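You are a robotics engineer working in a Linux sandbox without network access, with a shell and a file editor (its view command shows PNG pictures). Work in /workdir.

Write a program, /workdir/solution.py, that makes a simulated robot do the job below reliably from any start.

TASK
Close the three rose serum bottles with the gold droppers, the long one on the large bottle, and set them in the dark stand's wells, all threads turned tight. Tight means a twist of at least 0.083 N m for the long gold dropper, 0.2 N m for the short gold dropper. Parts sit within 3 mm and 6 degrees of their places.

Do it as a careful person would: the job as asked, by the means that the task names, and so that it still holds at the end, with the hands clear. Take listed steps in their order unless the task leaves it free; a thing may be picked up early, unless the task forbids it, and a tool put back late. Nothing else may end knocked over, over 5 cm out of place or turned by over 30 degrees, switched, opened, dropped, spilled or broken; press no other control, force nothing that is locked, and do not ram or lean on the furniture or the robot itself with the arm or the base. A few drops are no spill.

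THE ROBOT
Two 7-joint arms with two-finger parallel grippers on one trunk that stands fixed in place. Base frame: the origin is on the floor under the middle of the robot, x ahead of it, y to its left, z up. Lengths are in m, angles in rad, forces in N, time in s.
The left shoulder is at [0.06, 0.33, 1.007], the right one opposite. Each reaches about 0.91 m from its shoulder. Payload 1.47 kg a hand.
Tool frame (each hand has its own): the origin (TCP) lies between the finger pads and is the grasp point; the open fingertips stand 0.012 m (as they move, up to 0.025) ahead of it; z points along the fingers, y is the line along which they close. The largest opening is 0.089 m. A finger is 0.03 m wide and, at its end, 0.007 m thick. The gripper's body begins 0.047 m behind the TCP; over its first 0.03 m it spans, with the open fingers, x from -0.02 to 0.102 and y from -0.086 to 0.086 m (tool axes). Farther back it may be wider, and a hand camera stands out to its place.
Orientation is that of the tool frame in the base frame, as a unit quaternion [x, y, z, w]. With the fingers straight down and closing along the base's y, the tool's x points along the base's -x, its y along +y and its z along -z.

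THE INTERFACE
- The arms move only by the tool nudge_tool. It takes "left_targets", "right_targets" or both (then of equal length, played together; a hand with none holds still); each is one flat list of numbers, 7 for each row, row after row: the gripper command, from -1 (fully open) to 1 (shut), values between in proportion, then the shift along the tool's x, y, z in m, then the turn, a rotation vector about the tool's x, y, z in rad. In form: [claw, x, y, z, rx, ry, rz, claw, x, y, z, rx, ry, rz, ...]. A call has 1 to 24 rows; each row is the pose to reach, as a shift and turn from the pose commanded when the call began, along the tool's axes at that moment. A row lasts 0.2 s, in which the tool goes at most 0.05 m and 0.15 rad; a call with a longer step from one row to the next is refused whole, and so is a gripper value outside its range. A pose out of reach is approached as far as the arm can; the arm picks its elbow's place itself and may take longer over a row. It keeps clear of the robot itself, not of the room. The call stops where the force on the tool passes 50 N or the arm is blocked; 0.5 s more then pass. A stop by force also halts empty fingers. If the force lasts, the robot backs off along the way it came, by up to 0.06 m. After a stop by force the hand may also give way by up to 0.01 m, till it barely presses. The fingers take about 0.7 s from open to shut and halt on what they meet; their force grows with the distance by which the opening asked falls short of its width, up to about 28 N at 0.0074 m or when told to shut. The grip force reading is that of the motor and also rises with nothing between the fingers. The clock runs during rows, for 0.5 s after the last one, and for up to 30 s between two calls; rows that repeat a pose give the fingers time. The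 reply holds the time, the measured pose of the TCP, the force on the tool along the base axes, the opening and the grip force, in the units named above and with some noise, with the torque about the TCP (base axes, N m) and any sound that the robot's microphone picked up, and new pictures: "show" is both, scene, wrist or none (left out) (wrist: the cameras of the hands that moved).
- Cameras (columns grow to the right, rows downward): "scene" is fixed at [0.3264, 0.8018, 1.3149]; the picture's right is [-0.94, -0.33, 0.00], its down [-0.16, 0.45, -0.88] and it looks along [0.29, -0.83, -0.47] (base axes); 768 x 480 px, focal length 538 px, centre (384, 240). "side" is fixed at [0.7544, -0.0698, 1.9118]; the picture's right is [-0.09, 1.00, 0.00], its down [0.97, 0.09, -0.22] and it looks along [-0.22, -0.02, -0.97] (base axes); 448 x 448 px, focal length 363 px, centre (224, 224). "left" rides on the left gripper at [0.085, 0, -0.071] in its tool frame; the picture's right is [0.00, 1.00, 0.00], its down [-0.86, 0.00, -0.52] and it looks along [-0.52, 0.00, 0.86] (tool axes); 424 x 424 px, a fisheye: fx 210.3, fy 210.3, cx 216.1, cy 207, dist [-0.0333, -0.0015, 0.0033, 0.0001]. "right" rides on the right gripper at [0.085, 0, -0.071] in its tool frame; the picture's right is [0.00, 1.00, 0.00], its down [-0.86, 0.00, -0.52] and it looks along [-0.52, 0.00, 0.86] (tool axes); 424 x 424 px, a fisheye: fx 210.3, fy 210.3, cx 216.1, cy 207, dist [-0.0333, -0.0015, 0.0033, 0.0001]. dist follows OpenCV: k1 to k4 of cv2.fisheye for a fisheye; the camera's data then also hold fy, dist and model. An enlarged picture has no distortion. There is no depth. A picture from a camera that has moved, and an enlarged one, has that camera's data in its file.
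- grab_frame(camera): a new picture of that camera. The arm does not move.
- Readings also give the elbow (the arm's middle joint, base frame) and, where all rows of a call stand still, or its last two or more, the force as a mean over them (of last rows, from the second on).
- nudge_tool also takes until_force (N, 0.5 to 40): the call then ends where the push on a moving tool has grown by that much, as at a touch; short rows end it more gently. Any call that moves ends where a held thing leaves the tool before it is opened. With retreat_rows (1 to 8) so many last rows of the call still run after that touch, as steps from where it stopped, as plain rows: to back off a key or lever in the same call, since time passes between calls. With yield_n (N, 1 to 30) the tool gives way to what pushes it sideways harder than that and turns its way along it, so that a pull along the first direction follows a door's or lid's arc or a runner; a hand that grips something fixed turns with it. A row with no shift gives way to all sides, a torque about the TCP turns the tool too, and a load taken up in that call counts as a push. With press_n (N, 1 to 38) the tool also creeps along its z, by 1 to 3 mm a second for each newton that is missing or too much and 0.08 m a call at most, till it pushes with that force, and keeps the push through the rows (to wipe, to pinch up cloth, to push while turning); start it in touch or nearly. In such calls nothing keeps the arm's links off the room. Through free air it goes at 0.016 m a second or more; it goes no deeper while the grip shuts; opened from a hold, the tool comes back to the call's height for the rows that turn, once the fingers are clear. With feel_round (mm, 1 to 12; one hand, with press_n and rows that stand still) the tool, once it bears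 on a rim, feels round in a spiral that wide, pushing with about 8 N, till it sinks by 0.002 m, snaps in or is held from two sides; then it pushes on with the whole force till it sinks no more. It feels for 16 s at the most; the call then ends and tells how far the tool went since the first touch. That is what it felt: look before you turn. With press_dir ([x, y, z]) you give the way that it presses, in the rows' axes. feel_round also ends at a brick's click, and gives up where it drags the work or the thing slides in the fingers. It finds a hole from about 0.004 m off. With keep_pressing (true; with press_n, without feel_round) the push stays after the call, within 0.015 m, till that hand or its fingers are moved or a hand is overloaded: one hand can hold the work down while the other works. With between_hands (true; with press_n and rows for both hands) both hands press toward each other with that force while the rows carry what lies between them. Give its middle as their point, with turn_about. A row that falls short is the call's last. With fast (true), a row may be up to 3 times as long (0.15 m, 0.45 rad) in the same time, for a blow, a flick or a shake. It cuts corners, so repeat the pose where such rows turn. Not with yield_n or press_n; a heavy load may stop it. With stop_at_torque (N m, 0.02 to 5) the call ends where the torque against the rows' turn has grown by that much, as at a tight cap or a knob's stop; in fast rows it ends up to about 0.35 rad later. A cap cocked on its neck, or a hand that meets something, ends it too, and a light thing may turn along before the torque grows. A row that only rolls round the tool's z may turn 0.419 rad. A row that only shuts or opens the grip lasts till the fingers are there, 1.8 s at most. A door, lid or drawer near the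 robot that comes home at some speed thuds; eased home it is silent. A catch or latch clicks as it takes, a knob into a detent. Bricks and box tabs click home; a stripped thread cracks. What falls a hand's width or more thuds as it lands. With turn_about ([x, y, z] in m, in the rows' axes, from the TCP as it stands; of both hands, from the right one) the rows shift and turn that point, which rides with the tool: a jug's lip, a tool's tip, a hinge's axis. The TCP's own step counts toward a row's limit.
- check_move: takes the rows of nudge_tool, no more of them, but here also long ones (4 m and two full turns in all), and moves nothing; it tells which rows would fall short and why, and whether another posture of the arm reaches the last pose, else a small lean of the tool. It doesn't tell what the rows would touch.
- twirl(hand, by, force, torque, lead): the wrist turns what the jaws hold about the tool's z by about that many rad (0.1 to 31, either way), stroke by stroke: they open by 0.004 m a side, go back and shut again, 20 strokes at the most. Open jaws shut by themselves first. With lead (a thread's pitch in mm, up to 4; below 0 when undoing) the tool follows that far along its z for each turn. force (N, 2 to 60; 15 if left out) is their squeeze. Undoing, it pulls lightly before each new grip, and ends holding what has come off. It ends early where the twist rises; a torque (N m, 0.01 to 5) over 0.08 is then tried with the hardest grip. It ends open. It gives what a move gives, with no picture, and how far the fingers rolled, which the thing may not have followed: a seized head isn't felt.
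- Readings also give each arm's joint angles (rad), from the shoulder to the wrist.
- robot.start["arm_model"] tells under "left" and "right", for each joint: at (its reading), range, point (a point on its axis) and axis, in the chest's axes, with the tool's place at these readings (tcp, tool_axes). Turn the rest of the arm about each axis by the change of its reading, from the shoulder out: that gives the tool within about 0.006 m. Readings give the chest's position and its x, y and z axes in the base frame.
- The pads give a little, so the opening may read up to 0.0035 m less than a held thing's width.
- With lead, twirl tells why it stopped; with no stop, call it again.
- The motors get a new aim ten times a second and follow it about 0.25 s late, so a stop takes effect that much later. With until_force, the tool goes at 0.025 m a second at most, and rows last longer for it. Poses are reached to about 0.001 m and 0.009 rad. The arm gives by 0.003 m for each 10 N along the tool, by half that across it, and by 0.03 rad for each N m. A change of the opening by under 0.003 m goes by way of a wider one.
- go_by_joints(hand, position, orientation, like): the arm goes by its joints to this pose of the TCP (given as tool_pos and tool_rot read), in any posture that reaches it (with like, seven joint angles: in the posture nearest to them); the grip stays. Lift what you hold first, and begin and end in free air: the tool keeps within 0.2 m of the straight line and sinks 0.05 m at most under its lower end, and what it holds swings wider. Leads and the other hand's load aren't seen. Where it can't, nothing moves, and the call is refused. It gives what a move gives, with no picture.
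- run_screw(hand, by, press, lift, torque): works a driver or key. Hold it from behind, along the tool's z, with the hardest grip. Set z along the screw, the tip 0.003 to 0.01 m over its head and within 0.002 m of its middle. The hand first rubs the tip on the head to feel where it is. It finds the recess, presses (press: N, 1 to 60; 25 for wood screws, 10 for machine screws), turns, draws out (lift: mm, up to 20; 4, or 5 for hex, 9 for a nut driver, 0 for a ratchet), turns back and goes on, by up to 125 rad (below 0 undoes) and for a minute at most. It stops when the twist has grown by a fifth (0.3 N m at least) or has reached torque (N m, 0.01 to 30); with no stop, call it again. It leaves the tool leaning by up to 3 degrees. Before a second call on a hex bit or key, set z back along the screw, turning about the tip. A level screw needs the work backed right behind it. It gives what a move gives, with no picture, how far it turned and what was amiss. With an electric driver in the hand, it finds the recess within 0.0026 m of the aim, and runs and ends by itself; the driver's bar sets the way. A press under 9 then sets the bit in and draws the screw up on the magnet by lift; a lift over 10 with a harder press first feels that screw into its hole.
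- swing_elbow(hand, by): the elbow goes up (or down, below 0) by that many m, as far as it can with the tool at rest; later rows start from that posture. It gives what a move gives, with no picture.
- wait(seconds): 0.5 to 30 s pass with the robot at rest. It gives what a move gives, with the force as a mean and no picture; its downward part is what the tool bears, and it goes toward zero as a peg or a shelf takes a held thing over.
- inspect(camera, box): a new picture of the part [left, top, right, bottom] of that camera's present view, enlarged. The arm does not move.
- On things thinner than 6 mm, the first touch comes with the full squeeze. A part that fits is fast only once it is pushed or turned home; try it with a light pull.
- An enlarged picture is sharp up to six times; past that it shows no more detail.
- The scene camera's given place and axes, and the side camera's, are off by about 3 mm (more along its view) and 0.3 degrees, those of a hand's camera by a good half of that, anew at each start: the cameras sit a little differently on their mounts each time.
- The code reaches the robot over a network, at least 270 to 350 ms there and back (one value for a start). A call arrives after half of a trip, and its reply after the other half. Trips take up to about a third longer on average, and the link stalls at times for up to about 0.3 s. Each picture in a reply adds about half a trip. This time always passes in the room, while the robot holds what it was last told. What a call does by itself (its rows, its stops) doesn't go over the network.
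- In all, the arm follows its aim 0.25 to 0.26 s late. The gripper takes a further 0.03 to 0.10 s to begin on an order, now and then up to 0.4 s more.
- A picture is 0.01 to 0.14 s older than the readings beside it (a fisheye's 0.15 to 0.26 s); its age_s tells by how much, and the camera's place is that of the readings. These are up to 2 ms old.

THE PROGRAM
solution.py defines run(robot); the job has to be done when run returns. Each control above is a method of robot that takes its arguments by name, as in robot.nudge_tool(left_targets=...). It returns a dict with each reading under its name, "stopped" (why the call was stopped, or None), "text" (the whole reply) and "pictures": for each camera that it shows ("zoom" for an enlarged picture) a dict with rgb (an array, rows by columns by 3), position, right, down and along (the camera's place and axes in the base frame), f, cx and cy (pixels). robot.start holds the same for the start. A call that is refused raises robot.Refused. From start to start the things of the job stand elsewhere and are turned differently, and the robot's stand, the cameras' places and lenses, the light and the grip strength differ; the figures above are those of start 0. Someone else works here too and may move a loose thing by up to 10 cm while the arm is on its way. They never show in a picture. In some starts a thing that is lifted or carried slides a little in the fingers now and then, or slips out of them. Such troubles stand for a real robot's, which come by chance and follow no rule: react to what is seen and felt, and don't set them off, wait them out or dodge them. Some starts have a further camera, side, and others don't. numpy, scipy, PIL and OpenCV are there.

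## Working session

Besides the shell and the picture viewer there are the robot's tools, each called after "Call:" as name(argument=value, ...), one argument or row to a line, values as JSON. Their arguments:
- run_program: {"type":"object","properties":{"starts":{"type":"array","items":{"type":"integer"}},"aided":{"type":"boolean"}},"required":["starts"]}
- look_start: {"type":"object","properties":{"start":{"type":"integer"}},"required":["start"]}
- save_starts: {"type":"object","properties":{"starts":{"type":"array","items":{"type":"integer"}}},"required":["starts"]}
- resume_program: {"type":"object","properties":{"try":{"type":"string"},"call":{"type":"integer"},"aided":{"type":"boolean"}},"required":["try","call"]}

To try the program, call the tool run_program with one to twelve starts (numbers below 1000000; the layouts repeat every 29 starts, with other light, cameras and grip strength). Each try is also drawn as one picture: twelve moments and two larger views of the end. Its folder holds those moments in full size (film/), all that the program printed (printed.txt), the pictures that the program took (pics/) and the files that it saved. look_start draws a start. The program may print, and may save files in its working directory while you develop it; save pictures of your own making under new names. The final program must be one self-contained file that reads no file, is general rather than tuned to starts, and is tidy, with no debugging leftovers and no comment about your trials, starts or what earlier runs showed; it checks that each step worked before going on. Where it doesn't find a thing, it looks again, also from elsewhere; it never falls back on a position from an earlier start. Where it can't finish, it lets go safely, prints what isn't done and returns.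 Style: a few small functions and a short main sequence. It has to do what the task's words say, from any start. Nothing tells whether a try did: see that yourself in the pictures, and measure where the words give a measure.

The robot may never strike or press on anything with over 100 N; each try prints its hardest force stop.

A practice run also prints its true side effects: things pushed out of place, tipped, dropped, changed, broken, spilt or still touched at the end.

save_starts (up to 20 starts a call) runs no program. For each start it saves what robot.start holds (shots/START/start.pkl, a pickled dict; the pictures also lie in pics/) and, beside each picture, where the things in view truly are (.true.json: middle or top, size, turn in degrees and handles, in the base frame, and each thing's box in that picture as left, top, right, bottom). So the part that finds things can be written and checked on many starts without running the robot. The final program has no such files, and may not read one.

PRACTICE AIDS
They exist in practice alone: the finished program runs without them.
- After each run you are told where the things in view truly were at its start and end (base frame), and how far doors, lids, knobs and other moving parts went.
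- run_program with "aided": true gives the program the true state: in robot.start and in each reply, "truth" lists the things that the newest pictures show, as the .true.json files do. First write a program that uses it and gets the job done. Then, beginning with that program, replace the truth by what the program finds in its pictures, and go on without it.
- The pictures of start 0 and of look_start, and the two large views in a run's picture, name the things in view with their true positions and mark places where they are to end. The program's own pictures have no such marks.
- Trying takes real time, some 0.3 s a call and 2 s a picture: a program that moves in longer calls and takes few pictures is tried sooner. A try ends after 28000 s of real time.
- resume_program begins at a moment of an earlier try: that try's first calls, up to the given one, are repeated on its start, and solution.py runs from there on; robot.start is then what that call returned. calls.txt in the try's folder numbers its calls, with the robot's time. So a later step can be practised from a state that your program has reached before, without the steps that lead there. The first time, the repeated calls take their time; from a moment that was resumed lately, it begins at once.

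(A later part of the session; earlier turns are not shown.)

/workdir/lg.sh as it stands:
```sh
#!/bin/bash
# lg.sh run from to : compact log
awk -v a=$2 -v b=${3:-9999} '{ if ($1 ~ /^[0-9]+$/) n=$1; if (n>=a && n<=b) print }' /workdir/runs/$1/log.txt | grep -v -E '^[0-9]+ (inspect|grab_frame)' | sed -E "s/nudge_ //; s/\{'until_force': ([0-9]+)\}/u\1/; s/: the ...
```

```bash
cd /workdir && W=190 ./lg.sh 013_start12 245 295 | grep -v -E ' [lr] 2  p' | sed -E 's/ ez [0-9.]+//' | head -50; echo ....; W=190 ./lg.sh 013_start12 418 450 | sed -E 's/ q \[[^]]*\] ez [0-9.]+//'
```

```text
245 t=619.2 r 21  p [0.3633,-0.5206,1.081] F [0.0,-0.7,-0.3] w 0.0887 q [-1.1,-0.5,0.4,2.1,0.2,1.4,-0.2] 
246 t=620.8 go_by_ r 0  p [0.3598,-0.5203,1.0796] F [1.4,-0.8,0.4] w 0.0887 q [-0.5,-0.4,-0.0,2.1,-0.0,1.4,0.0] 
247 t=625.1 l 17  p [0.71,0.3353,0.9528] F [0.5,0.3,-0.9] w 0.0887 q [0.0,0.7,-0.1,1.1,0.0,1.3,0.8] 
249 t=629.6 l 15  p [0.7077,0.3335,0.9551] F [0.7,0.1,0.4] w 0.0887 q [-0.1,0.7,0.2,1.2,-0.1,1.3,-0.7] 
   FIT SMALL [0.7088 0.3348 0.7636] moved [0.1 0.8 3.9] tilt 0.0 sc [0.46 0.43] err [-0.2 -0.2  0.6] true [0.709,0.335,0.792] tilt 0 yaw 141.0 d250_062
   FIT CSMALL [0.7083 0.3348 0.7537] moved [-0.4  0.7 -6. ] tilt 0.0 sc [0.25 0.27] err [-0.7 -0.2 -9.3] true [0.709,0.335,0.792] tilt 0 yaw 141.0 d250_063
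   FIT SMALL [0.709  0.3342 0.7635] moved [ 0.2 -0.6 -0.1] tilt 0.9 sc [0.46 0.44] err [-0.2 -0.4  0.5] true [0.709,0.335,0.792] tilt 0 yaw 141.0 d250_064
>> search cpu 68
251 t=656.7 l 17  p [0.3585,0.52,1.0778] F [0.1,0.1,-0.6] w 0.0887 q [-0.5,-0.4,-0.0,2.1,-0.0,1.4,0.0] 
252 t=661.6 r 20  p [0.5965,-0.0659,0.9537] F [0.1,0.2,0.4] w 0.0887 q [0.1,0.5,0.4,1.5,-0.2,1.2,-0.7] 
254 t=666.0 r 15  p [0.595,-0.0612,0.9554] F [-0.3,0.1,-0.4] w 0.0887 q [0.3,0.5,0.2,1.5,-0.1,1.2,0.8] 
   FIT SHORT [ 0.5868 -0.0558  0.7744] moved [-1.4  0.9  0.7] tilt 80.4 sc [0.54 0.36] err [-27.8  23.4  -0.3] true [0.607,-0.073,0.773] tilt 90 yaw -132.0 d255_065
   BENCH board [0.672 0.084 0.763] edge 0.530 crate [0.848 0.298 0.755] rack [ 0.698 -0.116  0.763] stand [0.6913 0.1343 0.7618] missing []
   FOUND LARGE [0.5972 0.1501 0.7625] tilt 0 False
   FOUND SMALL [ 0.5883 -0.0009  0.7648] tilt 0 False
   FOUND SMALL [0.7088 0.3348 0.7636] tilt 0 False
   FOUND LONG [ 0.6996 -0.116   0.8673] tilt 0 False
   FOUND SHORT [ 0.7018 -0.0685  0.8677] tilt 0 False
   FOUND SHORT [ 0.5868 -0.0558  0.7744] tilt 80 False
>> stand_up cpu 90
>> transfer short dropper@[ 0.5868 -0.0558  0.7744] ->[ 0.6955 -0.1639  0.871 ] cpu 92
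256 t=673.0 r 11  p [0.5959,-0.0637,0.954] F [0.4,0.2,0.4] w 0.0887 q [0.2,0.5,0.3,1.5,-0.2,1.2,-0.3] 
258 t=677.5 r 15  p [0.5956,-0.0627,0.9562] F [-0.2,-0.4,0.5] w 0.0887 q [0.4,0.5,0.1,1.5,-0.0,1.2,1.2] 
   FIT SHORT [ 0.5864 -0.0549  0.7749] moved [-0.5  0.9  0.5] tilt 87.2 sc [0.54 0.4 ] err [-28.1  24.7   1.4] true [0.607,-0.073,0.773] tilt 90 yaw -132.0 d259_066
260 t=681.0 r 4  p [0.5892,-0.0635,0.9556] F [-0.5,0.5,0.1] w 0.0363 q [0.3,0.2,0.1,1.9,0.0,0.8,1.1] 
261 t=686.7 r 24 u5 p [0.5877,-0.0643,0.8455] F [0.7,0.0,0.3] w 0.0363 q [0.3,0.4,0.1,2.0,0.0,0.5,1.2] 
262 t=690.8 r 16 u5 p [0.5887,-0.0637,0.7935] F [-0.7,0.8,-0.5] w 0.0363 q [0.3,0.5,0.1,2.0,-0.0,0.4,1.2] 
266 t=696.0 r 1  p [0.5896,-0.064,0.7948] F [-0.7,0.1,0.3] w 0.0206 q [0.3,0.5,0.1,2.0,-0.0,0.4,1.2] 
>> carry ->[ 0.6955 -0.184   0.8804] pitch 90 cpu 94
267 t=707.0 r 20 u5 p [0.5887,-0.0642,0.8739] F [0.1,-0.1,0.2] w 0.0206 q [0.3,0.3,0.1,2.0,0.0,0.6,1.1] 
268 t=712.7 r 24  p [0.7356,-0.0905,0.9741] F [-0.1,0.1,0.5] w 0.0206 q [-0.4,1.1,0.9,1.0,0.5,1.2,-1.1] 
269 t=715.0 r 7  p [0.7194,-0.1368,0.9811] F [0.7,0.6,-0.6] w 0.0206 q [-0.6,1.1,1.0,1.2,0.5,1.2,-1.5] 
   FIT SHORT [ 0.7159 -0.119   0.9718] moved [0.  0.  3.3] tilt 21.2 sc [0.18] err [-11.2 -10.  -31.6] true [0.724,-0.111,0.994] tilt 157 yaw 65.0 d270_067
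271 t=719.1 r 9  p [0.6946,-0.1808,0.9337] F [0.1,-0.2,-0.9] w 0.0206 q [-0.8,1.3,1.1,1.4,0.5,1.2,-2.0] 
>> set_down ->[ 0.6965 -0.1833  0.8773] pitch 90 cpu 101
   FIT SHORT [ 0.6935 -0.1614  0.9272] moved [ 0.   0.  -0.3] tilt 0.1 sc [0.19] err [ -1.5  -1.4 -33.8] true [0.695,-0.16,0.951] tilt 180 yaw 63.0 d272_068
273 t=721.5 r 3 u3 p [0.6955,-0.1813,0.9249] F [-0.9,-0.3,0.5] w 0.0206 q [-0.8,1.3,1.1,1.4,0.5,1.2,-2.0] 
   FIT SHORT [ 0.6957 -0.1635  0.9163] moved [ 0.   0.  -1.3] tilt 0.1 sc [0.29] err [ -1.3  -1.6 -34.7] true [0.697,-0.162,0.941] tilt 180 yaw 63.0 d275_069
276 t=725.0 r 3 u3 p [0.6965,-0.1833,0.9159] F [0.4,-0.7,-0.1] w 0.0206 q [-0.8,1.3,1.1,1.3,0.5,1.2,-2.0] 
   FIT SHORT [ 0.6951 -0.1639  0.9083] moved [0. 0. 0.] tilt 0.1 sc [0.22] err [ -0.9  -2.  -34.7] true [0.696,-0.162,0.933] tilt 180 yaw 63.0 d280_070
281 t=732.0 r 9 u3 p [0.6967,-0.1838,0.8962] F [0.1,0.0,0.6] w 0.0206 q [-0.8,1.4,1.1,1.3,0.5,1.2,-2.0] ["stopped in row 9 (right hand)
   FIT SHORT [ 0.6971 -0.1648  0.883 ] moved [ 0.  0. -0.] tilt 0.2 sc [0.21] err [ -0.9  -1.8 -34. ] true [0.698,-0.163,0.907] tilt 180 yaw 63.0 d283_071
284 t=735.5 r 4 u3 p [0.6972,-0.1831,0.8856] F [-0.6,-1.5,-0.9] w 0.0206 q [-0.8,1.4,1.1,1.3,0.5,1.2,-2.0] ["stopped in row 3 (right hand)
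   FIT SHORT [ 0.6957 -0.1644  0.8721] moved [ 0.   0.  -2.1] tilt 0.1 sc [0.17] err [ -1.3  -1.4 -36.9] true [0.697,-0.163,0.899] tilt 180 yaw 63.0 d286_072
287 t=739.0 r 1  p [0.6967,-0.183,0.8824] F [1.0,-0.5,3.9] w 0.0361 q [-0.8,1.4,1.1,1.3,0.5,1.2,-2.0] 
288 t=740.9 r 5  p [0.6956,-0.1832,0.9528] F [0.1,-0.6,1.2] w 0.0365 q [-0.8,1.3,1.1,1.4,0.5,1.2,-1.9] 
290 t=746.9 r 19  p [0.6943,-0.1648,0.955] F [-0.1,-0.2,0.5] w 0.0365 q [-0.0,0.7,0.4,1.1,-0.3,1.4,-0.6] 
292 t=751.3 r 15  p [0.6971,-0.1639,0.9549] F [0.2,-0.1,0.1] w 0.0365 q [0.2,0.7,0.2,1.0,-0.1,1.4,0.8] 
   FIT SHORT [ 0.6964 -0.1626  0.8746] moved [0.7 1.9 3.6] tilt 0.0 sc [0.33 0.31] err [  0.4   0.4 -34.4] true [0.696,-0.163,0.899] tilt 180 yaw 59.0 d293_073
>> close_bottle small bottle@[ 0.5883 -0.0009  0.7648] cpu 104
....
418 t=1066.6 r 15  p [0.6989,-0.1638,0.9562] F [-0.6,-0.6,-0.3] w 0.035 
   FIT SHORT [ 0.6965 -0.1628  0.8705] moved [ 0.2 -0.3 -4.1] tilt 0.0 sc [0.33 0.37] err [  0.5   0.2 -34.5] true [0.696,-0.163,0.895] tilt 180 yaw 59.0 d419_099
420 t=1069.4 r 2  p [0.6969,-0.1624,0.9557] F [0.6,-0.1,0.2] w 0.035 
421 t=1073.3 r 15 u5 p [0.696,-0.1636,0.8988] F [0.9,0.3,-0.4] w 0.035 
422 t=1074.8 r 2  p [0.6959,-0.1626,0.8999] F [0.0,-0.6,-0.1] w 0.035 
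423 t=1076.0 r 2  p [0.6971,-0.1631,0.8989] F [0.3,-0.2,0.1] w 0.035 
424 t=1077.3 r 2  p [0.697,-0.163,0.9006] F [0.2,-0.8,0.7] w 0.035 
425 t=1078.6 r 1  p [0.6969,-0.1629,0.9005] F [-0.3,0.3,-0.2] w 0.0208 
>> carry ->[ 0.5846 -0.0617  0.8462] pitch -0 cpu 119
426 t=1084.3 r 15 u5 p [0.6957,-0.162,0.9548] F [-0.3,-0.1,-1.8] w 0.0208 
427 t=1085.8 r 3  p [0.6715,-0.1404,0.9556] F [0.8,0.1,-2.2] w 0.0208 
   FIT SHORT [ 0.6713 -0.1405  0.9243] moved [ 0.   0.  -1.3] tilt 0.2 sc [0.37] err [ -0.7   0.4 -35.7] true [0.672,-0.141,0.95] tilt 180 yaw 52.0 d428_100
429 t=1090.8 r 12  p [0.5874,-0.0644,0.9115] F [5.8,-4.1,-3.7] w 0.0229 
>> set_down ->[ 0.5846 -0.0617  0.8475] pitch -0 cpu 122
   FIT SHORT [ 0.5877 -0.0647  0.8769] moved [ 0.   0.  -3.3] tilt 0.9 sc [0.12] err [  0.8  -4.8 -37.1] true [0.587,-0.06,0.904] tilt 158 yaw 24.0 d430_101
431 t=1092.7 r 1 u3 p [0.5875,-0.0643,0.9118] F [5.1,-4.3,-1.2] w 0.0229 
432 t=1093.9 r 2  p [0.5855,-0.0625,0.9119] F [9.2,-4.2,0.3] w 0.0229 
433 t=1095.2 r 2  p [0.5842,-0.0612,0.9122] F [9.8,-5.6,1.6] w 0.0229 
434 t=1096.5 r 2  p [0.5841,-0.0605,0.9122] F [10.6,-5.4,3.8] w 0.0229 
   FIT SHORT [ 0.5851 -0.0611  0.8789] moved [0.  0.  1.3] tilt 2.0 sc [0.12] err [  1.4  -5.2 -36.1] true [0.584,-0.056,0.905] tilt 158 yaw 24.0 d435_102
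436 t=1098.5 r 4 u3 p [0.585,-0.0618,0.9119] F [2.5,-1.9,-0.7] w 0.0229 ["stopped in row 2 (right hand)
437 t=1099.8 r 2  p [0.5846,-0.0585,0.9114] F [4.4,-2.8,12.8] w 0.0229 
   FIT SHORT [ 0.5865 -0.0594  0.8762] moved [ 0.   0.  -1.9] tilt 3.7 sc [0.11] err [  2.1  -5.6 -37.7] true [0.585,-0.054,0.904] tilt 158 yaw 23.0 d438_103
439 t=1101.8 r 12 u3 p [0.5848,-0.0586,0.911] F [-0.2,-0.6,0.5] w 0.0229 ["stopped in row 2 (right hand)
440 t=1103.1 r 2  p [0.586,-0.0526,0.9058] F [-6.8,-1.4,41.9] w 0.0231 
   FIT SHORT [ 0.5894 -0.0534  0.8724] moved [0.  0.  1.7] tilt 6.0 sc [0.05] err [  3.4  -6.6 -36.5] true [0.587,-0.047,0.899] tilt 152 yaw 24.0 d441_104
442 t=1104.8 r 14 u3 p [0.5862,-0.053,0.9058] F [-3.4,-1.0,2.5] w 0.0231 ["stopped in row 1 (right hand)
443 t=1106.2 r 2  p [0.5855,-0.0514,0.9049] F [-2.2,-2.2,2.2] w 0.0231 ['stops so far: 1,the hardest at 50 N','stopped in row 2 (right hand): the f
444 t=1107.5 r 2  p [0.5842,-0.0486,0.904] F [-1.8,-2.4,1.9] w 0.0237 ['stops so far: 2,the hardest at 50 N','stopped in row 2 (right hand): the fo
445 t=1108.8 r 2  p [0.5828,-0.0474,0.9035] F [-3.5,-1.9,3.1] w 0.0237 ['stops so far: 3,the hardest at 56 N','stopped in row 2 (right hand): the f
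   FIT SHORT [ 0.5898 -0.0485  0.8644] moved [ 0.   0.  -6.3] tilt 12.2 sc [0.09] err [  7.9  -6.9 -43.4] true [0.584,-0.042,0.898] tilt 151 yaw 24.0 d446_105
447 t=1126.7 r 3 {'press_n': 5} p [0.5829,-0.0485,0.9042] F [4.3,-0.6,3.2] w 0.0226 ['the right tool went since the first touch: [0.0003,-0.0013,0.
   FIT SHORT [ 0.5906 -0.0491  0.8682] moved [0. 0. 3.] tilt 13.2 sc [0.07] err [  7.9  -5.3 -39.5] true [0.585,-0.044,0.898] tilt 153 yaw 28.0 d448_106
!! set_down the short dropper did not go home
>> carry ->[ 0.6961 -0.1637  0.9078] pitch -0 cpu 124
449 t=1130.0 r 5 u5 p [0.5824,-0.0502,0.9044] F [1.1,-1.2,-1.5] w 0.0226 ['stops so far: 3,the hardest at 56 N',"stopped in row 4 (right hand)
!! carry the right hand was stopped on its way (stopped in row 4 (right hand)
!! transfer the right hand was stopped on its way (stopped in row 4 (right hand)
!! close_bottle the right hand was stopped on its way (stopped in row 4 (right hand)
PRINT Trouble: the right hand was stopped on its way (stopped in row 4 (right hand)
>> let_go cpu 125
450 t=1131.5 r 24 u3 p [0.5823,-0.0494,0.9038] F [2.1,-2.4,0.7] w 0.0226 ['stops so far: 3,the hardest at 56 N',"stopped in row 3 (right hand)
```

```bash
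cd /workdir && for s in 1 4; do echo == $s; grep -E '^(>>|!!|SAB|PRINT)|FOUND|FIT SHORT.*tilt [0-9][0-9]+\.' runs/013_start$s/log.txt | grep -v -E 'let_go|set_down|close_bottle|look_round|>> search|FOUND.*tilt 0|>> carry|hold|screw' | cut -c1-175 | sed -E 's/ cpu [0-9]+//' | head -60; done; python dv.py 4 330 013_start12:255! 013_start12:259!
```

```text
== 1
>> stand_up
>> transfer small bottle@[ 0.5309 -0.0244  0.7639] ->[ 0.5408 -0.0261  0.763 ]
SABOTAGE ('SMALL', 0.3, 0.02, 0.45, 1.0)
!! transfer dropped on purpose
PRINT Trouble: dropped on purpose
>> stand_up
>> transfer small bottle@[ 0.551  -0.0357  0.7632] ->[ 0.5413 -0.036   0.763 ]
>> transfer short dropper@[ 0.6642 -0.1865  0.8667] ->[ 0.5414 -0.0359  0.8148]
SABOTAGE ('SHORT', 0.5, 0, 0, 0)
!! transfer dropped on purpose
PRINT Trouble: dropped on purpose
>> stand_up
>> transfer short dropper@[ 0.659  -0.0909  0.8672] ->[ 0.5416 -0.036   0.8152]
>> transfer large bottle@[0.6632 0.3221 0.7634] ->[0.545  0.0743 0.763 ]
>> transfer long dropper@[ 0.6616 -0.1387  0.867 ] ->[0.5451 0.0747 0.8681]
>> fill_wells
>> transfer small bottle@[ 0.5416 -0.036   0.7652] ->[0.6624 0.0778 0.771 ]
SABOTAGE ('CSMALL', 0.5, 0.02, 0.4, 4.0)
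!! transfer dropped on purpose
!! fill_wells dropped on purpose
PRINT Trouble: dropped on purpose
   FIT SHORT [0.5785 0.0976 0.7757] moved [-0.7 -0.4  3. ] tilt 72.3 sc [0.26 0.32] err [ 7.  24.  -2.3] true [0.58, 0.078, 0.775] tilt 91 yaw 28.0 d530_130
   FOUND SHORT [0.5785 0.0976 0.7757] tilt 72 False
>> stand_up
>> transfer short dropper@[0.5785 0.0976 0.7757] ->[ 0.6595 -0.0901  0.871 ]
   FIT SHORT [0.5761 0.1004 0.77  ] moved [-2.5  2.8 -5.8] tilt 66.7 sc [0.31 0.31] err [ 3.4 27.9 -9. ] true [0.58, 0.078, 0.775] tilt 91 yaw 28.0 d534_131
!! transfer there is no room to move the short dropper
!! stand_up there is no room to move the short dropper
PRINT Trouble: there is no room to move the short dropper
   FIT SHORT [0.5783 0.0978 0.7768] moved [-0.8 -0.6  4. ] tilt 72.5 sc [0.29 0.31] err [ 6.6 24.5 -1.2] true [0.58, 0.078, 0.775] tilt 91 yaw 28.0 d586_148
   FOUND SHORT [0.5783 0.0978 0.7768] tilt 72 False
>> stand_up
>> transfer short dropper@[0.5783 0.0978 0.7768] ->[ 0.6595 -0.0901  0.871 ]
   FIT SHORT [0.5777 0.1015 0.7665] moved [ -0.6   3.8 -10.3] tilt 75.4 sc [0.33 0.07] err [  6.2  28.2 -11. ] true [0.58, 0.078, 0.775] tilt 91 yaw 28.0 d590_149
!! transfer the short dropper is not where it was
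!! stand_up the short dropper is not where it was
PRINT Trouble: the short dropper is not where it was
   FIT SHORT [0.5786 0.0979 0.7749] moved [-0.6 -0.2  2.2] tilt 73.4 sc [0.24 0.32] err [ 7.3 24.1 -2.9] true [0.58, 0.078, 0.775] tilt 91 yaw 28.0 d643_166
   FIT SHORT [0.5786 0.0979 0.7774] moved [-0.6  0.4  4.7] tilt 75.5 sc [0.34 0.28] err [ 7.  24.7 -0.1] true [0.58, 0.078, 0.775] tilt 91 yaw 28.0 d676_174
   FOUND SHORT [0.5786 0.0979 0.7774] tilt 76 False
>> stand_up
>> transfer short dropper@[0.5786 0.0979 0.7774] ->[0.5856 0.2567 0.774 ]
   FIT SHORT [0.5813 0.098  0.7848] moved [2.7 0.1 7.3] tilt 89.2 sc [0.34 0.38] err [ 9.9 25.   9.6] true [0.58, 0.078, 0.775] tilt 91 yaw 28.0 d680_175
!! transfer the left hand was stopped on its way (stopped in row 13 (left hand): the force on the tool changed by as much as was asked; the commanded pose now lies on the row'
!! stand_up the left hand was stopped on its way (stopped in row 13 (left hand): the force on the tool changed by as much as was asked; the commanded pose now lies on the row'
PRINT Trouble: the left hand was stopped on its way (stopped in row 13 (left hand): the force on the tool changed by as much as was asked; the commanded pose now lies on the r
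PRINT Not done: a small bottle is not closed tight; a small bottle is not in its well; a large bottle is not in its well; a small bottle is not in its well
== 4
>> stand_up
>> transfer small bottle@[0.6388 0.1626 0.7625] ->[0.4959 0.126  0.763 ]
SABOTAGE ('SMALL', 0.3, 0.02, 0.45, 1.0)
!! transfer dropped on purpose
PRINT Trouble: dropped on purpose
>> stand_up
>> transfer small bottle@[0.6092 0.2482 0.762 ] ->[0.498  0.1659 0.763 ]
>> transfer short dropper@[ 0.5914 -0.2677  0.8669] ->[0.4991 0.1672 0.814 ]
SABOTAGE ('SHORT', 0.5, 0, 0, 0)
!! transfer dropped on purpose
PRINT Trouble: dropped on purpose
   FIT SHORT [ 0.6523 -0.1106  0.7732] moved [-0.  -1.1 -0.8] tilt 89.7 sc [0.55 0.43] err [ 0.7 -0.2  0.2] true [0.658, -0.118, 0.773] tilt 90 yaw -140.0 d236_065
   FOUND SHORT [ 0.6523 -0.1106  0.7732] tilt 90 False
>> stand_up
>> transfer short dropper@[ 0.6523 -0.1106  0.7732] ->[ 0.5915 -0.2659  0.871 ]
   FIT SHORT [ 0.6521 -0.1103  0.7736] moved [-0.1  0.3  0.4] tilt 89.0 sc [0.57 0.53] err [ 0.4 -0.   0.4] true [0.658, -0.118, 0.773] tilt 90 yaw -140.0 d240_066
   FIT SHORT [ 0.6339 -0.2527  0.9264] moved [0.  0.  0.2] tilt 13.4 sc [0.38] err [-0.6  0.   0.7] true [0.635, -0.255, 0.916] tilt 15 yaw -115.0 d248_067
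>> transfer short dropper@[ 0.5956 -0.1724  0.8674] ->[0.4989 0.1673 0.8131]
>> transfer small bottle@[0.6245 0.1464 0.7628] ->[ 0.486  -0.0638  0.763 ]
>> transfer short dropper@[ 0.5922 -0.2655  0.8664] ->[ 0.4861 -0.0647  0.814 ]
>> transfer long dropper@[ 0.5936 -0.22    0.8677] ->[0.4973 0.0322 0.8682]
>> fill_wells
>> transfer small bottle@[0.4989 0.1673 0.7631] ->[ 0.5882 -0.024   0.7688]
SABOTAGE ('CSMALL', 0.5, 0.02, 0.4, 4.0)
!! transfer dropped on purpose
!! fill_wells dropped on purpose
PRINT Trouble: dropped on purpose
   FIT SHORT [0.4627 0.0814 0.7726] moved [-0.5  1.   7.8] tilt 73.1 sc [0.34 0.18] err [-20.4  16.9  -5.3] true [0.482, 0.074, 0.775] tilt 90 yaw 91.0 d588_137
   FOUND CSMALL [0.5153 0.0745 0.7704] tilt 85 True
>> stand_up
>> fill_wells
>> transfer small bottle@[ 0.4862 -0.0648  0.7621] ->[ 0.5885 -0.024   0.7692]
>> transfer large bottle@[0.4966 0.0315 0.7626] ->[ 0.5723 -0.0788  0.7698]
>> check_result
!! check_result some of the work is left
PRINT Trouble: some of the work is left
   FIT SHORT [0.4637 0.0651 0.7745] moved [ 1.1 -2.1  8.8] tilt 86.5 sc [0.31 0.33] err [-18.2 -18.9  -1.1] true [0.482, 0.074, 0.775] tilt 90 yaw 91.0 d716_178
   FOUND CSMALL [0.5152 0.0744 0.7691] tilt 83 True
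   FOUND SHORT [0.4637 0.0651 0.7745] tilt 86 False
>> stand_up
>> transfer small bottle@[0.5152 0.0744 0.7691] ->[0.5185 0.1849 0.763 ]
>> transfer short dropper@[0.4637 0.0651 0.7745] ->[ 0.5915 -0.2659  0.871 ]
   FIT SHORT [0.4638 0.067  0.7656] moved [ 0.1  1.9 -9. ] tilt 96.3 sc [0.01 0.06] err [ -55.1 -126.9  -30.3] true [0.518, 0.184, 0.797] tilt 0 yaw 154.0 d753_187
!! transfer the short dropper is not where it was
!! stand_up the short dropper is not where it was
PRINT Trouble: the short dropper is not where it was
>> stand_up
>> fill_wells
>> transfer small bottle@[0.5183 0.184  0.7621] ->[0.6015 0.0189 0.7697]
>> check_result
```

View /workdir/v/m.png

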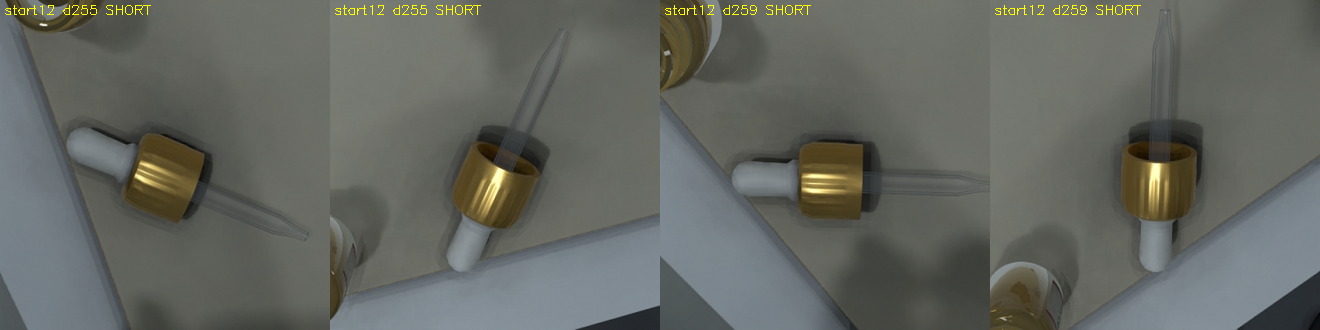

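```bash
cd /workdir; cat build.sh; wc -l src/*; cat src/a_head.py src/b_vision.py
```

```text
#!/bin/bash
cd /workdir
case $1 in
 aid) cat src/[a-z]_*.py devtail.py aidtail.py > solution.py;;
 dev) cat src/[a-z]_*.py devtail.py > solution.py;;
 sab) (cat src/[a-z]_*.py devtail.py; echo "SABOTAGE = $2"; cat sabotage.py) > solution.py;;
 final) cat src/[a-z]_*.py > solution.py;;
esac
python -c "import ast;ast.parse(open('solution.py').read())" && wc -l solution.py
  200 src/a_head.py
  263 src/b_vision.py
  216 src/c_arm.py
  229 src/d_bench.py
  373 src/e_job.py
 1281 total
"""Close the three serum bottles with their gold droppers and set them in the stand.

Each bottle is brought to the front edge of the work board.  There the left hand
holds it from the side while the right hand puts the dropper in and screws it
tight.  When all three are closed they go into the wells.  Everything is found
with the hand cameras, by fitting the outlines of the known parts to pictures.
"""
import warnings
from contextlib import suppress
from dataclasses import dataclass, field, replace
from itertools import product

import cv2
import numpy as np
from scipy.ndimage import gaussian_filter, maximum_filter
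from scipy.spatial.transform import Rotation as Rot

UP = np.array([0.0, 0.0, 1.0])
TABLE_TOP, BOARD_TOP = 0.755, 0.763
TRAVEL_Z = 0.955                      # an empty hand passes over everything at this height
RACK_SLOTS = (-0.048, 0.0, 0.048)
WELL_FLOOR = 0.007
THREAD_PITCH = 3.3                    # mm


class Trouble(Exception):
    """A step did not work out as it should."""


# ---------------------------------------------------------------- places and parts

def spin(angle):
    return Rot.from_rotvec(angle * UP)


def tip(angle):
    return Rot.from_rotvec([0, angle, 0])


def flat_distance(a, b):
    return np.linalg.norm((np.asarray(a) - b)[..., :2], axis=-1)


@dataclass(eq=False)
class Pose:
    pos: np.ndarray
    rot: Rot = field(default_factory=Rot.identity)

    @property
    def axis(self):
        return self.rot.apply(UP)

    @property
    def tilt(self):
        return np.arccos(np.clip(self.axis[2], -1, 1))

    @property
    def lying(self):
        return self.tilt > 0.5

    def at(self, height):
        return self.pos + height * self.axis

    def world(self, points):
        return np.asarray(points) @ self.rot.as_matrix().T + self.pos

    def local(self, points):
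        return (points - self.pos) @ self.rot.as_matrix()

    def shifted(self, shift):
        return replace(self, pos=self.pos + shift)

    def at_level(self, z):
        return self.shifted((z - self.pos[2]) * UP)


@dataclass(eq=False)
class Hole(Pose):
    """A place down in an opening."""
    rim: float = 0.0                  # height of the opening's rim over the place


def lathe(*profile, corners=40):
    """Corners of a convex turned part from (radius, height) pairs in mm."""
    a = np.linspace(0, 2 * np.pi, corners, endpoint=False)
    return np.vstack([np.c_[r * np.cos(a), r * np.sin(a), np.full(corners, h)] for r, h in profile]) / 1000


def block(xs, ys, zs):
    """Points on a grid, given in mm."""
    return np.array([(x, y, z) for x in xs for y in ys for z in zs]) / 1000


def span(low, high, gap=9):
    return np.linspace(low, high, int(np.ceil((high - low) / gap)) + 1)


def rod(radius, low, high):
    return lathe(*[(radius, h) for h in span(low, high)], corners=12)


def box(length, width, height):
    return block(span(-length / 2, length / 2), span(-width / 2, width / 2), span(0, height, 15))


@dataclass(eq=False)
class Kind:
    """A kind of part.  Heights count from its foot or, for a dropper, from the lower rim of its collar."""
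    name: str
    room: np.ndarray                  # points that fill the room it takes up
    parts: list = ()                  # convex pieces that make up its coloured outline
    teat: list = ()                   # the white piece on top of them
    radius: float = 0.0
    grip_from: float = 0.0            # from above, the fingertips go down to here
    grip_width: float = 0.0
    waist: float = 0.0                # where it is gripped from the side
    label_top: float = -1.0           # under this a label may hide the colour
    seat: float = 0.0                 # height of the collar on a bottle when it is screwed home
    twist: float = 0.0                # tightening torque, with a margin over what is asked

    @property
    def bottom(self):
        return self.room[:, 2].min()

    @property
    def top(self):
        return self.room[:, 2].max()

    @property
    def bounds(self):
        return np.dstack([self.room.min(0), self.room.max(0)])

    @property
    def size(self):
        return np.ptp(self.room[:, :2], axis=0)


SMALL = Kind("small bottle", np.vstack([rod(12.5, 0, 36), rod(9, 42, 58)]),
             [lathe((11, 0), (12.4, 2), (12.4, 32), (11.3, 35.5), (8.5, 38.5)),
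              lathe((9.6, 39.5), (9.6, 42.5)), lathe((8.3, 38), (8.6, 54), (7.9, 58))],
             radius=0.0125, grip_from=0.044, grip_width=0.016, waist=0.0195, label_top=0.03, seat=0.0445)
LARGE = Kind("large bottle", np.vstack([rod(22, 0, 84), rod(11, 92, 112)]),
             [lathe((20, 0), (22, 2), (22, 72), (20.5, 80), (16, 88), (11, 92)),
              lathe((12, 92), (12, 96)), lathe((8.3, 92), (8.6, 108), (7.9, 112))],
             radius=0.022, grip_from=0.098, grip_width=0.016, waist=0.0395, label_top=0.06, seat=0.099)
SHORT = Kind("short dropper", np.vstack([rod(3, -38, 0), rod(11, 0, 18), rod(5, 18, 38)]),
             [lathe((10.6, 0.5), (10.6, 14), (9.7, 17.7))], [lathe((5.2, 18), (5.2, 20), (4.7, 34), (2, 37.5))],
             radius=0.011, grip_from=0.004, grip_width=0.0213, waist=0.009, twist=0.26)
LONG = Kind("long dropper", np.vstack([rod(3, -92, 0), rod(13, 0, 20), rod(5, 20, 40)]),
            [lathe((12.9, 1), (12.9, 5)), lathe((10.6, 0.5), (10.7, 17), (10.2, 19.8))],
            [lathe((5.2, 20), (5.2, 22), (4.7, 36), (2, 39.5))],
            radius=0.013, grip_from=0.0065, grip_width=0.024, waist=0.010, twist=0.14)
STAND = Kind("stand", box(170, 72, 20), [block((-84.7, 84.7), (-35.9, 35.9), (14, 20))])
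RACK = Kind("dropper rack", box(152, 72, 104))
RACK_LOAD = replace(RACK, parts=[block((-62, 62), (-14, 14), (104, 135))])
CRATE = Kind("crate", np.vstack([box(180, 96, 22), box(150, 66, 62)]))
BOARD = Kind("work board", block((-290, 290), (-100, 100), (0,)))


def capped(bottle, dropper):
    """The kind that a bottle becomes with its dropper on."""
    seat = bottle.seat
    return replace(bottle, room=np.vstack([bottle.room, dropper.room + seat * UP]),
                   parts=bottle.parts[:2] + [part + seat * UP for part in dropper.parts],
                   teat=[part + seat * UP for part in dropper.teat],
                   grip_from=seat + dropper.grip_from, grip_width=dropper.grip_width)


CAPPED = {SMALL: capped(SMALL, SHORT), LARGE: capped(LARGE, LONG)}
DROPPER_FOR = {SMALL: SHORT, LARGE: LONG}
WELLS = ((0.012, SMALL, 13.2), (0.057, SMALL, 13.2), (-0.045, LARGE, 23.0))


@dataclass(eq=False)
class Thing(Pose):
    kind: Kind = None
    tight: bool = False

    @property
    def bare(self):
        """Its kind without a dropper."""
        return next((bottle for bottle, kind in CAPPED.items() if kind is self.kind), self.kind)

    def covers(self, points):
        """Whether points lie over its footprint."""
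        return (np.abs(self.local(points)[..., :2]) < self.kind.size / 2).all(-1)

    def sits_in(self, kind, well):
        return self.bare is kind and self.tilt < 0.07 and np.linalg.norm(self.pos - well.pos) < 0.004

    def reversed(self):
        return replace(self, rot=self.rot * spin(np.pi))

    def shape(self):
        return [self.world(part) for part in self.kind.parts]

    def put(self, pos, axis=UP):
        """Note a new place; a thing that is not upright gets its own -x side up."""
        self.pos = np.array(pos, float)
        self.rot = spin(np.arctan2(axis[1], axis[0])) * tip(np.arccos(np.clip(axis[2], -1, 1)))

# ---------------------------------------------------------------- seeing

CAMERA_MOUNT = np.array([0.085, 0.0, -0.0705])
CAMERA_AXES = np.array([[0, 1, 0], [-0.856, 0, -0.517], [-0.517, 0, 0.856]])
GOOD_FIT = 0.25


def yellow(r, g, b):
    return (g - b) / g - 0.5 * (r - g) / r


def red(r, g, b):
    return (r - g) / r


def dark(r, g, b):
    return -(r + g + b) / np.percentile(r + g + b, 90)


def project(lens, axes, eye, points):
    d = (np.asarray(points) - eye) @ axes.T
    if lens.get("model") == "fisheye":
        r = np.maximum(np.hypot(d[..., 0], d[..., 1]), 1e-9)
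        angle = np.arctan2(r, d[..., 2])
        scale = np.polyval([*lens["dist"][::-1], 1], angle ** 2) * angle / r
    else:
        scale = 1 / d[..., 2]
    return d[..., :2] * (lens["f"] * scale)[..., None] + [lens["cx"] - 0.5, lens["cy"] - 0.5]


class View:
    """A hand camera's picture, with the camera's place in the frame of the tool readings."""

    def __init__(self, picture, tcp, mount):
        self.lens, self.tcp = picture, tcp
        self.axes = np.array([picture["right"], picture["down"], picture["along"]])
        self.tool = Rot.from_matrix(self.axes.T @ CAMERA_AXES)
        self.eye = tcp + self.tool.apply(mount)
        self.rgb = picture["rgb"].astype(np.float32) + 4
        self.maps = {}
        self.sharpness, self.gap = (1.3, 2.5) if picture.get("model") == "fisheye" else (2.0, 5)

    def project(self, points):
        return project(self.lens, self.axes, self.eye, points)

    def shows(self, points):
        """Whether points lie inside the picture and clear of the open hand."""
        rays = (points - self.eye) @ self.tool.as_matrix()
        past_tool, aside = -rays[..., 0] / rays[..., 2], np.abs(rays[..., 1]) / rays[..., 2]
        inside = np.linalg.norm(self.project(points) - self.rgb.shape[0] / 2, axis=-1) < 200
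        return inside & (rays[..., 2] > 0) & (past_tool < np.where(aside < 0.4, 1.8, 0.8))

    def sample(self, colour, pixels, blur=0.5):
        """A measure of colour at the pixels; nan outside the picture."""
        if (colour, blur) not in self.maps:
            channels = cv2.split(cv2.GaussianBlur(self.rgb, (0, 0), blur))
            self.maps[colour, blur] = colour(*channels).astype(np.float32)
        grid = pixels.reshape(-1, pixels.shape[-2], 2).astype(np.float32)
        values = cv2.remap(self.maps[colour, blur], grid, None, cv2.INTER_LINEAR, borderValue=np.nan)
        return values.reshape(pixels.shape[:-1])

    def hull(self, corners):
        """The corners of a convex part that make its outline, their pixels, and each edge's length and normal."""
        corners = corners[cv2.convexHull(self.project(corners).astype(np.float32), returnPoints=False)[:, 0]]
        pixels = self.project(corners)
        edges = np.roll(pixels, -1, 0) - pixels
        lengths = np.linalg.norm(edges, axis=1) + 1e-9
        return corners, pixels, lengths, edges[:, ::-1] * [1, -1] / lengths[:, None]

    def covers(self, parts, pixels):
        covered = np.zeros(len(pixels), bool)
        for _, corners, _, normals in map(self.hull, parts):
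            covered |= (pixels @ normals.T < (normals * corners).sum(1)).all(1)
        return covered

    def outline(self, parts, gap):
        """Points in space along the outline of some convex parts, and its normals in the picture."""
        points, normals = [], []
        for corners, _, lengths, outward in map(self.hull, parts):
            ends = np.r_[0, np.cumsum(lengths)]
            marks = np.arange(gap / 2, ends[-1], gap)
            i = np.searchsorted(ends, marks) - 1
            share = ((marks - ends[i]) / lengths[i])[:, None]
            points.append(corners[i] * (1 - share) + np.roll(corners, -1, 0)[i] * share)
            normals.append(outward[i])
        points, normals = np.vstack(points), np.vstack(normals)
        free = ~self.covers(parts, self.project(points) + normals)
        return points[free], normals[free]

    def contrast(self, colour, points, normals, probe):
        """How clearly the colour drops across an outline, from -1 to 1."""
        pixels, blur = self.project(points), max(round(probe) / 2, 0.5)
        drop = self.sample(colour, pixels - probe * normals, blur) - self.sample(colour, pixels + probe * normals, blur)
        drop = np.nan_to_num(drop)
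        return np.mean(drop / (np.abs(drop) + 0.15), -1)


def climb(score, spread, rounds=12, count=200):
    """The step that scores best, by the cross-entropy method.  score(steps, coarseness) rates many."""
    random = np.random.RandomState(0)
    best, cov = np.zeros(len(spread)), np.diag(np.square(spread))
    for i in range(rounds):
        steps = np.clip(np.vstack([best, random.multivariate_normal(best, cov, count)]), -3 * spread, 3 * spread)
        elite = steps[np.argsort(-score(steps, (1 - i / (rounds - 1)) ** 2))[:count // 10]]
        best = elite[0] if i < 4 else elite[:5].mean(0)
        cov = 0.3 * cov + np.cov(elite.T)
    return best


def edges_of(thing, view, others=()):
    """(colour, points, normals) for each set of edges by which a thing shows in a view."""
    shape, teat = thing.shape(), [thing.world(part) for part in thing.kind.teat]
    points, normals = view.outline(shape, view.gap)
    if thing.kind is STAND:
        wells = [thing.world(lathe((radius, 18)) + [x, 0, 0]) for x, _, radius in WELLS]
        wells = [well for well in wells if all(flat_distance(other.pos, well.mean(0)) > 0.008 for other in others)]
        sets = [(red, points, normals)] + ([(dark, *view.outline(wells, view.gap))] if wells else [])
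    else:
        heights = thing.local(points)[:, 2]
        keep = (heights > thing.kind.label_top) | ((heights < 0.005) & thing.lying)
        keep &= ~view.covers(teat, view.project(points))
        points, normals = points[keep], normals[keep]
        if teat:
            rim, outward = view.outline(teat, view.gap)
            on_collar = view.covers(shape, view.project(rim) + view.gap * outward)
            points, normals = np.vstack([points, rim[on_collar]]), np.vstack([normals, -outward[on_collar]])
        sets = [(yellow, points, normals)]
    hiding = [part for other in others if flat_distance(other.pos, thing.pos) < 0.2 for part in other.shape()]
    for i, (colour, points, normals) in enumerate(sets):
        pixels = view.project(points)
        seen = ~view.covers(hiding, pixels) & ((pixels > 0) & (pixels < len(view.rgb))).all(1)
        if seen.sum() > 8:
            sets[i] = colour, points[seen], normals[seen]
    return sets


def fit(thing, views, spread, others=(), frame=Rot.identity()):
    """Shift and turn a thing till its outline suits the views; returns it and a score for each view.

    spread tells how far to search: three shifts and three turns, along the axes of frame."""
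    spread = np.array(spread, float)
    for wide in (1.0, 0.2):
        edges = [edges_of(thing, view, others) for view in views]
        pivot = thing.at(thing.kind.waist)

        def scores(steps, coarseness):
            turns = Rot.from_rotvec(frame.apply(steps[:, 3:])).as_matrix().transpose(0, 2, 1)
            pivots = (pivot + frame.apply(steps[:, :3]))[:, None]
            slack = 3 * spread[:3].max() * wide * coarseness
            return np.array([np.mean([view.contrast(colour, (points - pivot) @ turns + pivots, normals,
                                                    view.sharpness + slack * view.lens["f"])
                                      for colour, points, normals in sets], 0)
                             for view, sets in zip(views, edges)])

        step = climb(lambda *args: scores(*args).mean(0), spread * wide)
        turn = Rot.from_rotvec(frame.apply(step[3:]))
        thing = replace(thing, pos=pivot + frame.apply(step[:3]) + turn.apply(thing.pos - pivot), rot=turn * thing.rot)
    return thing, scores(step[None], 0)[:, 0]


def mount_error(views, opening):
    """How far a camera sits from its nominal place, from views of its open fingers, each in turn."""
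    def plate(half_width, end, inner, outer):
        arc = np.linspace(0, np.pi / 2, 7)
        rim = [(half_width - 3 + 3 * np.cos(a), end - 3 + 3 * np.sin(a)) for a in arc] + [(half_width, -28)]
        return np.vstack([block((-x, x), (inner, outer), (z,)) for x, z in rim]) + [0, opening / 2, 0]

    edges = []
    for view, side in zip(views, (-1, 1) * len(views)):
        finger = [plate(15.5, 12, 2, 7) * [1, side, 1], plate(14.5, 11, 0, 2) * [1, side, 1]]
        points, normals = view.outline([view.tool.apply(part) + view.tcp for part in finger], gap=3)
        at_end = view.tool.inv().apply(points - view.tcp)[:, 2] > 0.002
        edges.append((view, points[at_end], normals[at_end]))

    def score(steps, coarseness):
        return np.mean([view.contrast(dark, points - view.tool.apply(steps)[:, None], normals, 2 + 10 * coarseness)
                        for view, points, normals in edges], 0)

    return climb(score, np.full(3, 0.002), rounds=18)


class Survey:
    """Level maps of the table, pieced together from wide views."""
    CELL = 0.002
    X, Y = np.meshgrid(np.arange(0.33, 0.95, CELL), np.arange(-0.56, 0.64, CELL), indexing="ij")
    GRID = np.dstack([X, Y, np.zeros_like(X)])

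    def __init__(self, views, board=None):
        self.views = views
        tones = self.layers(yellow, BOARD_TOP)
        self.board = board or self.rectangle(BOARD, np.nanmedian(tones, 0), BOARD_TOP, range(80, 101))
        self.casts = np.nanmedian(tones[:, self.board.covers(self.GRID)], 1)[:, None, None]

    def layers(self, colour, z):
        """Each view's colour at the height z; nan where the view does not show it."""
        points = self.GRID + z * UP
        return np.array([np.where(view.shows(points), view.sample(colour, view.project(points)), np.nan)
                         for view in self.views])

    def rectangle(self, kind, values, z, degrees, band=0.012):
        """The rectangular thing across whose border the values drop most."""
        values = np.nan_to_num(values, nan=np.nanmedian(values)).astype(np.float32)
        cells = int((np.hypot(*kind.size) / 2 + band) / self.CELL)
        grid = np.mgrid[-cells:cells + 1, -cells:cells + 1, :1][..., 0].transpose(1, 2, 0) * self.CELL
        found = []
        for rot in map(spin, np.radians(degrees)):
            outside = (np.abs(grid @ rot.as_matrix())[..., :2] - kind.size / 2).max(-1)
            inner, outer = (outside <= 0) & (outside > -band), (outside > 0) & (outside < band)
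            match = cv2.filter2D(values, -1, (inner / inner.sum() - outer / outer.sum()).astype(np.float32))
            i = np.unravel_index(match.argmax(), match.shape)
            found.append((match[i], Thing(self.GRID[i] + z * UP, rot, kind)))
        return max(found, key=lambda f: f[0])[1]

    def table_edge(self):
        """x of the table's front edge."""
        beside = np.abs(self.Y[0] - self.board.pos[1]) < BOARD.size[0] / 2
        tones = [np.nanmedian(self.layers(colour, TABLE_TOP)[:, :, beside], (0, 2)) for colour in (dark, yellow)]
        drop = -np.gradient(gaussian_filter(np.nan_to_num(tones[0] + 2 * tones[1]), 1.5))
        gap = self.board.pos[0] - BOARD.size[1] / 2 - self.X[:, 0]
        return self.X[np.argmax(np.where((gap > 0.008) & (gap < 0.1), drop, -np.inf)), 0]

    def crate(self):
        """The light wooden crate of spare bottles behind the board."""
        z = TABLE_TOP + 0.022
        wood = np.nanmedian(self.layers(yellow, z) - self.casts + self.layers(red, z), 0)
        wood[self.X < self.board.pos[0] + BOARD.size[1] / 2] = np.nan
        return self.rectangle(CRATE, np.clip(wood, -0.1, 0.2), TABLE_TOP, range(84, 97, 2))

    def stand(self):
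        z = BOARD_TOP + STAND.top
        wood = np.nanmedian(self.layers(red, z) - np.maximum(self.layers(yellow, z) - self.casts, 0) * 2, 0)
        guess = self.rectangle(STAND, wood, BOARD_TOP, range(0, 180, 3))
        views = [view for view in self.views if view.shows(guess.pos)] or self.views
        ways = [fit(way, views, [0.003] * 3 + [0, 0, 0.02]) for way in (guess, guess.reversed())]
        return max(ways, key=lambda way: way[1].sum())[0]

    def rack(self):
        black = np.nanmedian(self.layers(dark, BOARD_TOP + 0.006) - 3 * self.layers(red, BOARD_TOP + 0.006), 0)
        black[flat_distance(self.GRID, self.board.pos) > 0.42] = np.nan
        black[self.X < self.board.pos[0] - BOARD.size[1] / 2 - 0.03] = np.nan
        return self.rectangle(RACK, black, BOARD_TOP, range(0, 180, 3))

    def amber_spots(self, heights, zone):
        """Places in the zone where the views agree on something amber at these heights, clearest first."""
        levels = []
        for z in heights:
            layers = np.sort(self.layers(yellow, z) - self.casts, 0)
            count = np.isfinite(layers).sum(0)
            levels.append(np.where(count >= 5, layers[1], np.where(count >= 2, layers[0], 0)))
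        amber = gaussian_filter(np.mean(np.clip(levels, 0, 0.3), 0) * zone, 1.5)
        peaks = (amber == maximum_filter(amber, 11)) & (amber > 0.03)
        return self.GRID[peaks][np.argsort(-amber[peaks])]

    def rated(self, guesses, spread, others):
        """The guesses fitted to the views that show them, the best first, without hopeless ones."""
        found = []
        for guess in guesses:
            views = [view for view in self.views if view.shows(guess.at(guess.kind.waist))]
            if len(views) > 1:
                thing, scores = fit(guess, views, spread, others)
                found.append((np.mean(scores), thing))
        return [thing for score, thing in sorted(found, key=lambda pair: -pair[0]) if score > 0.15]
```

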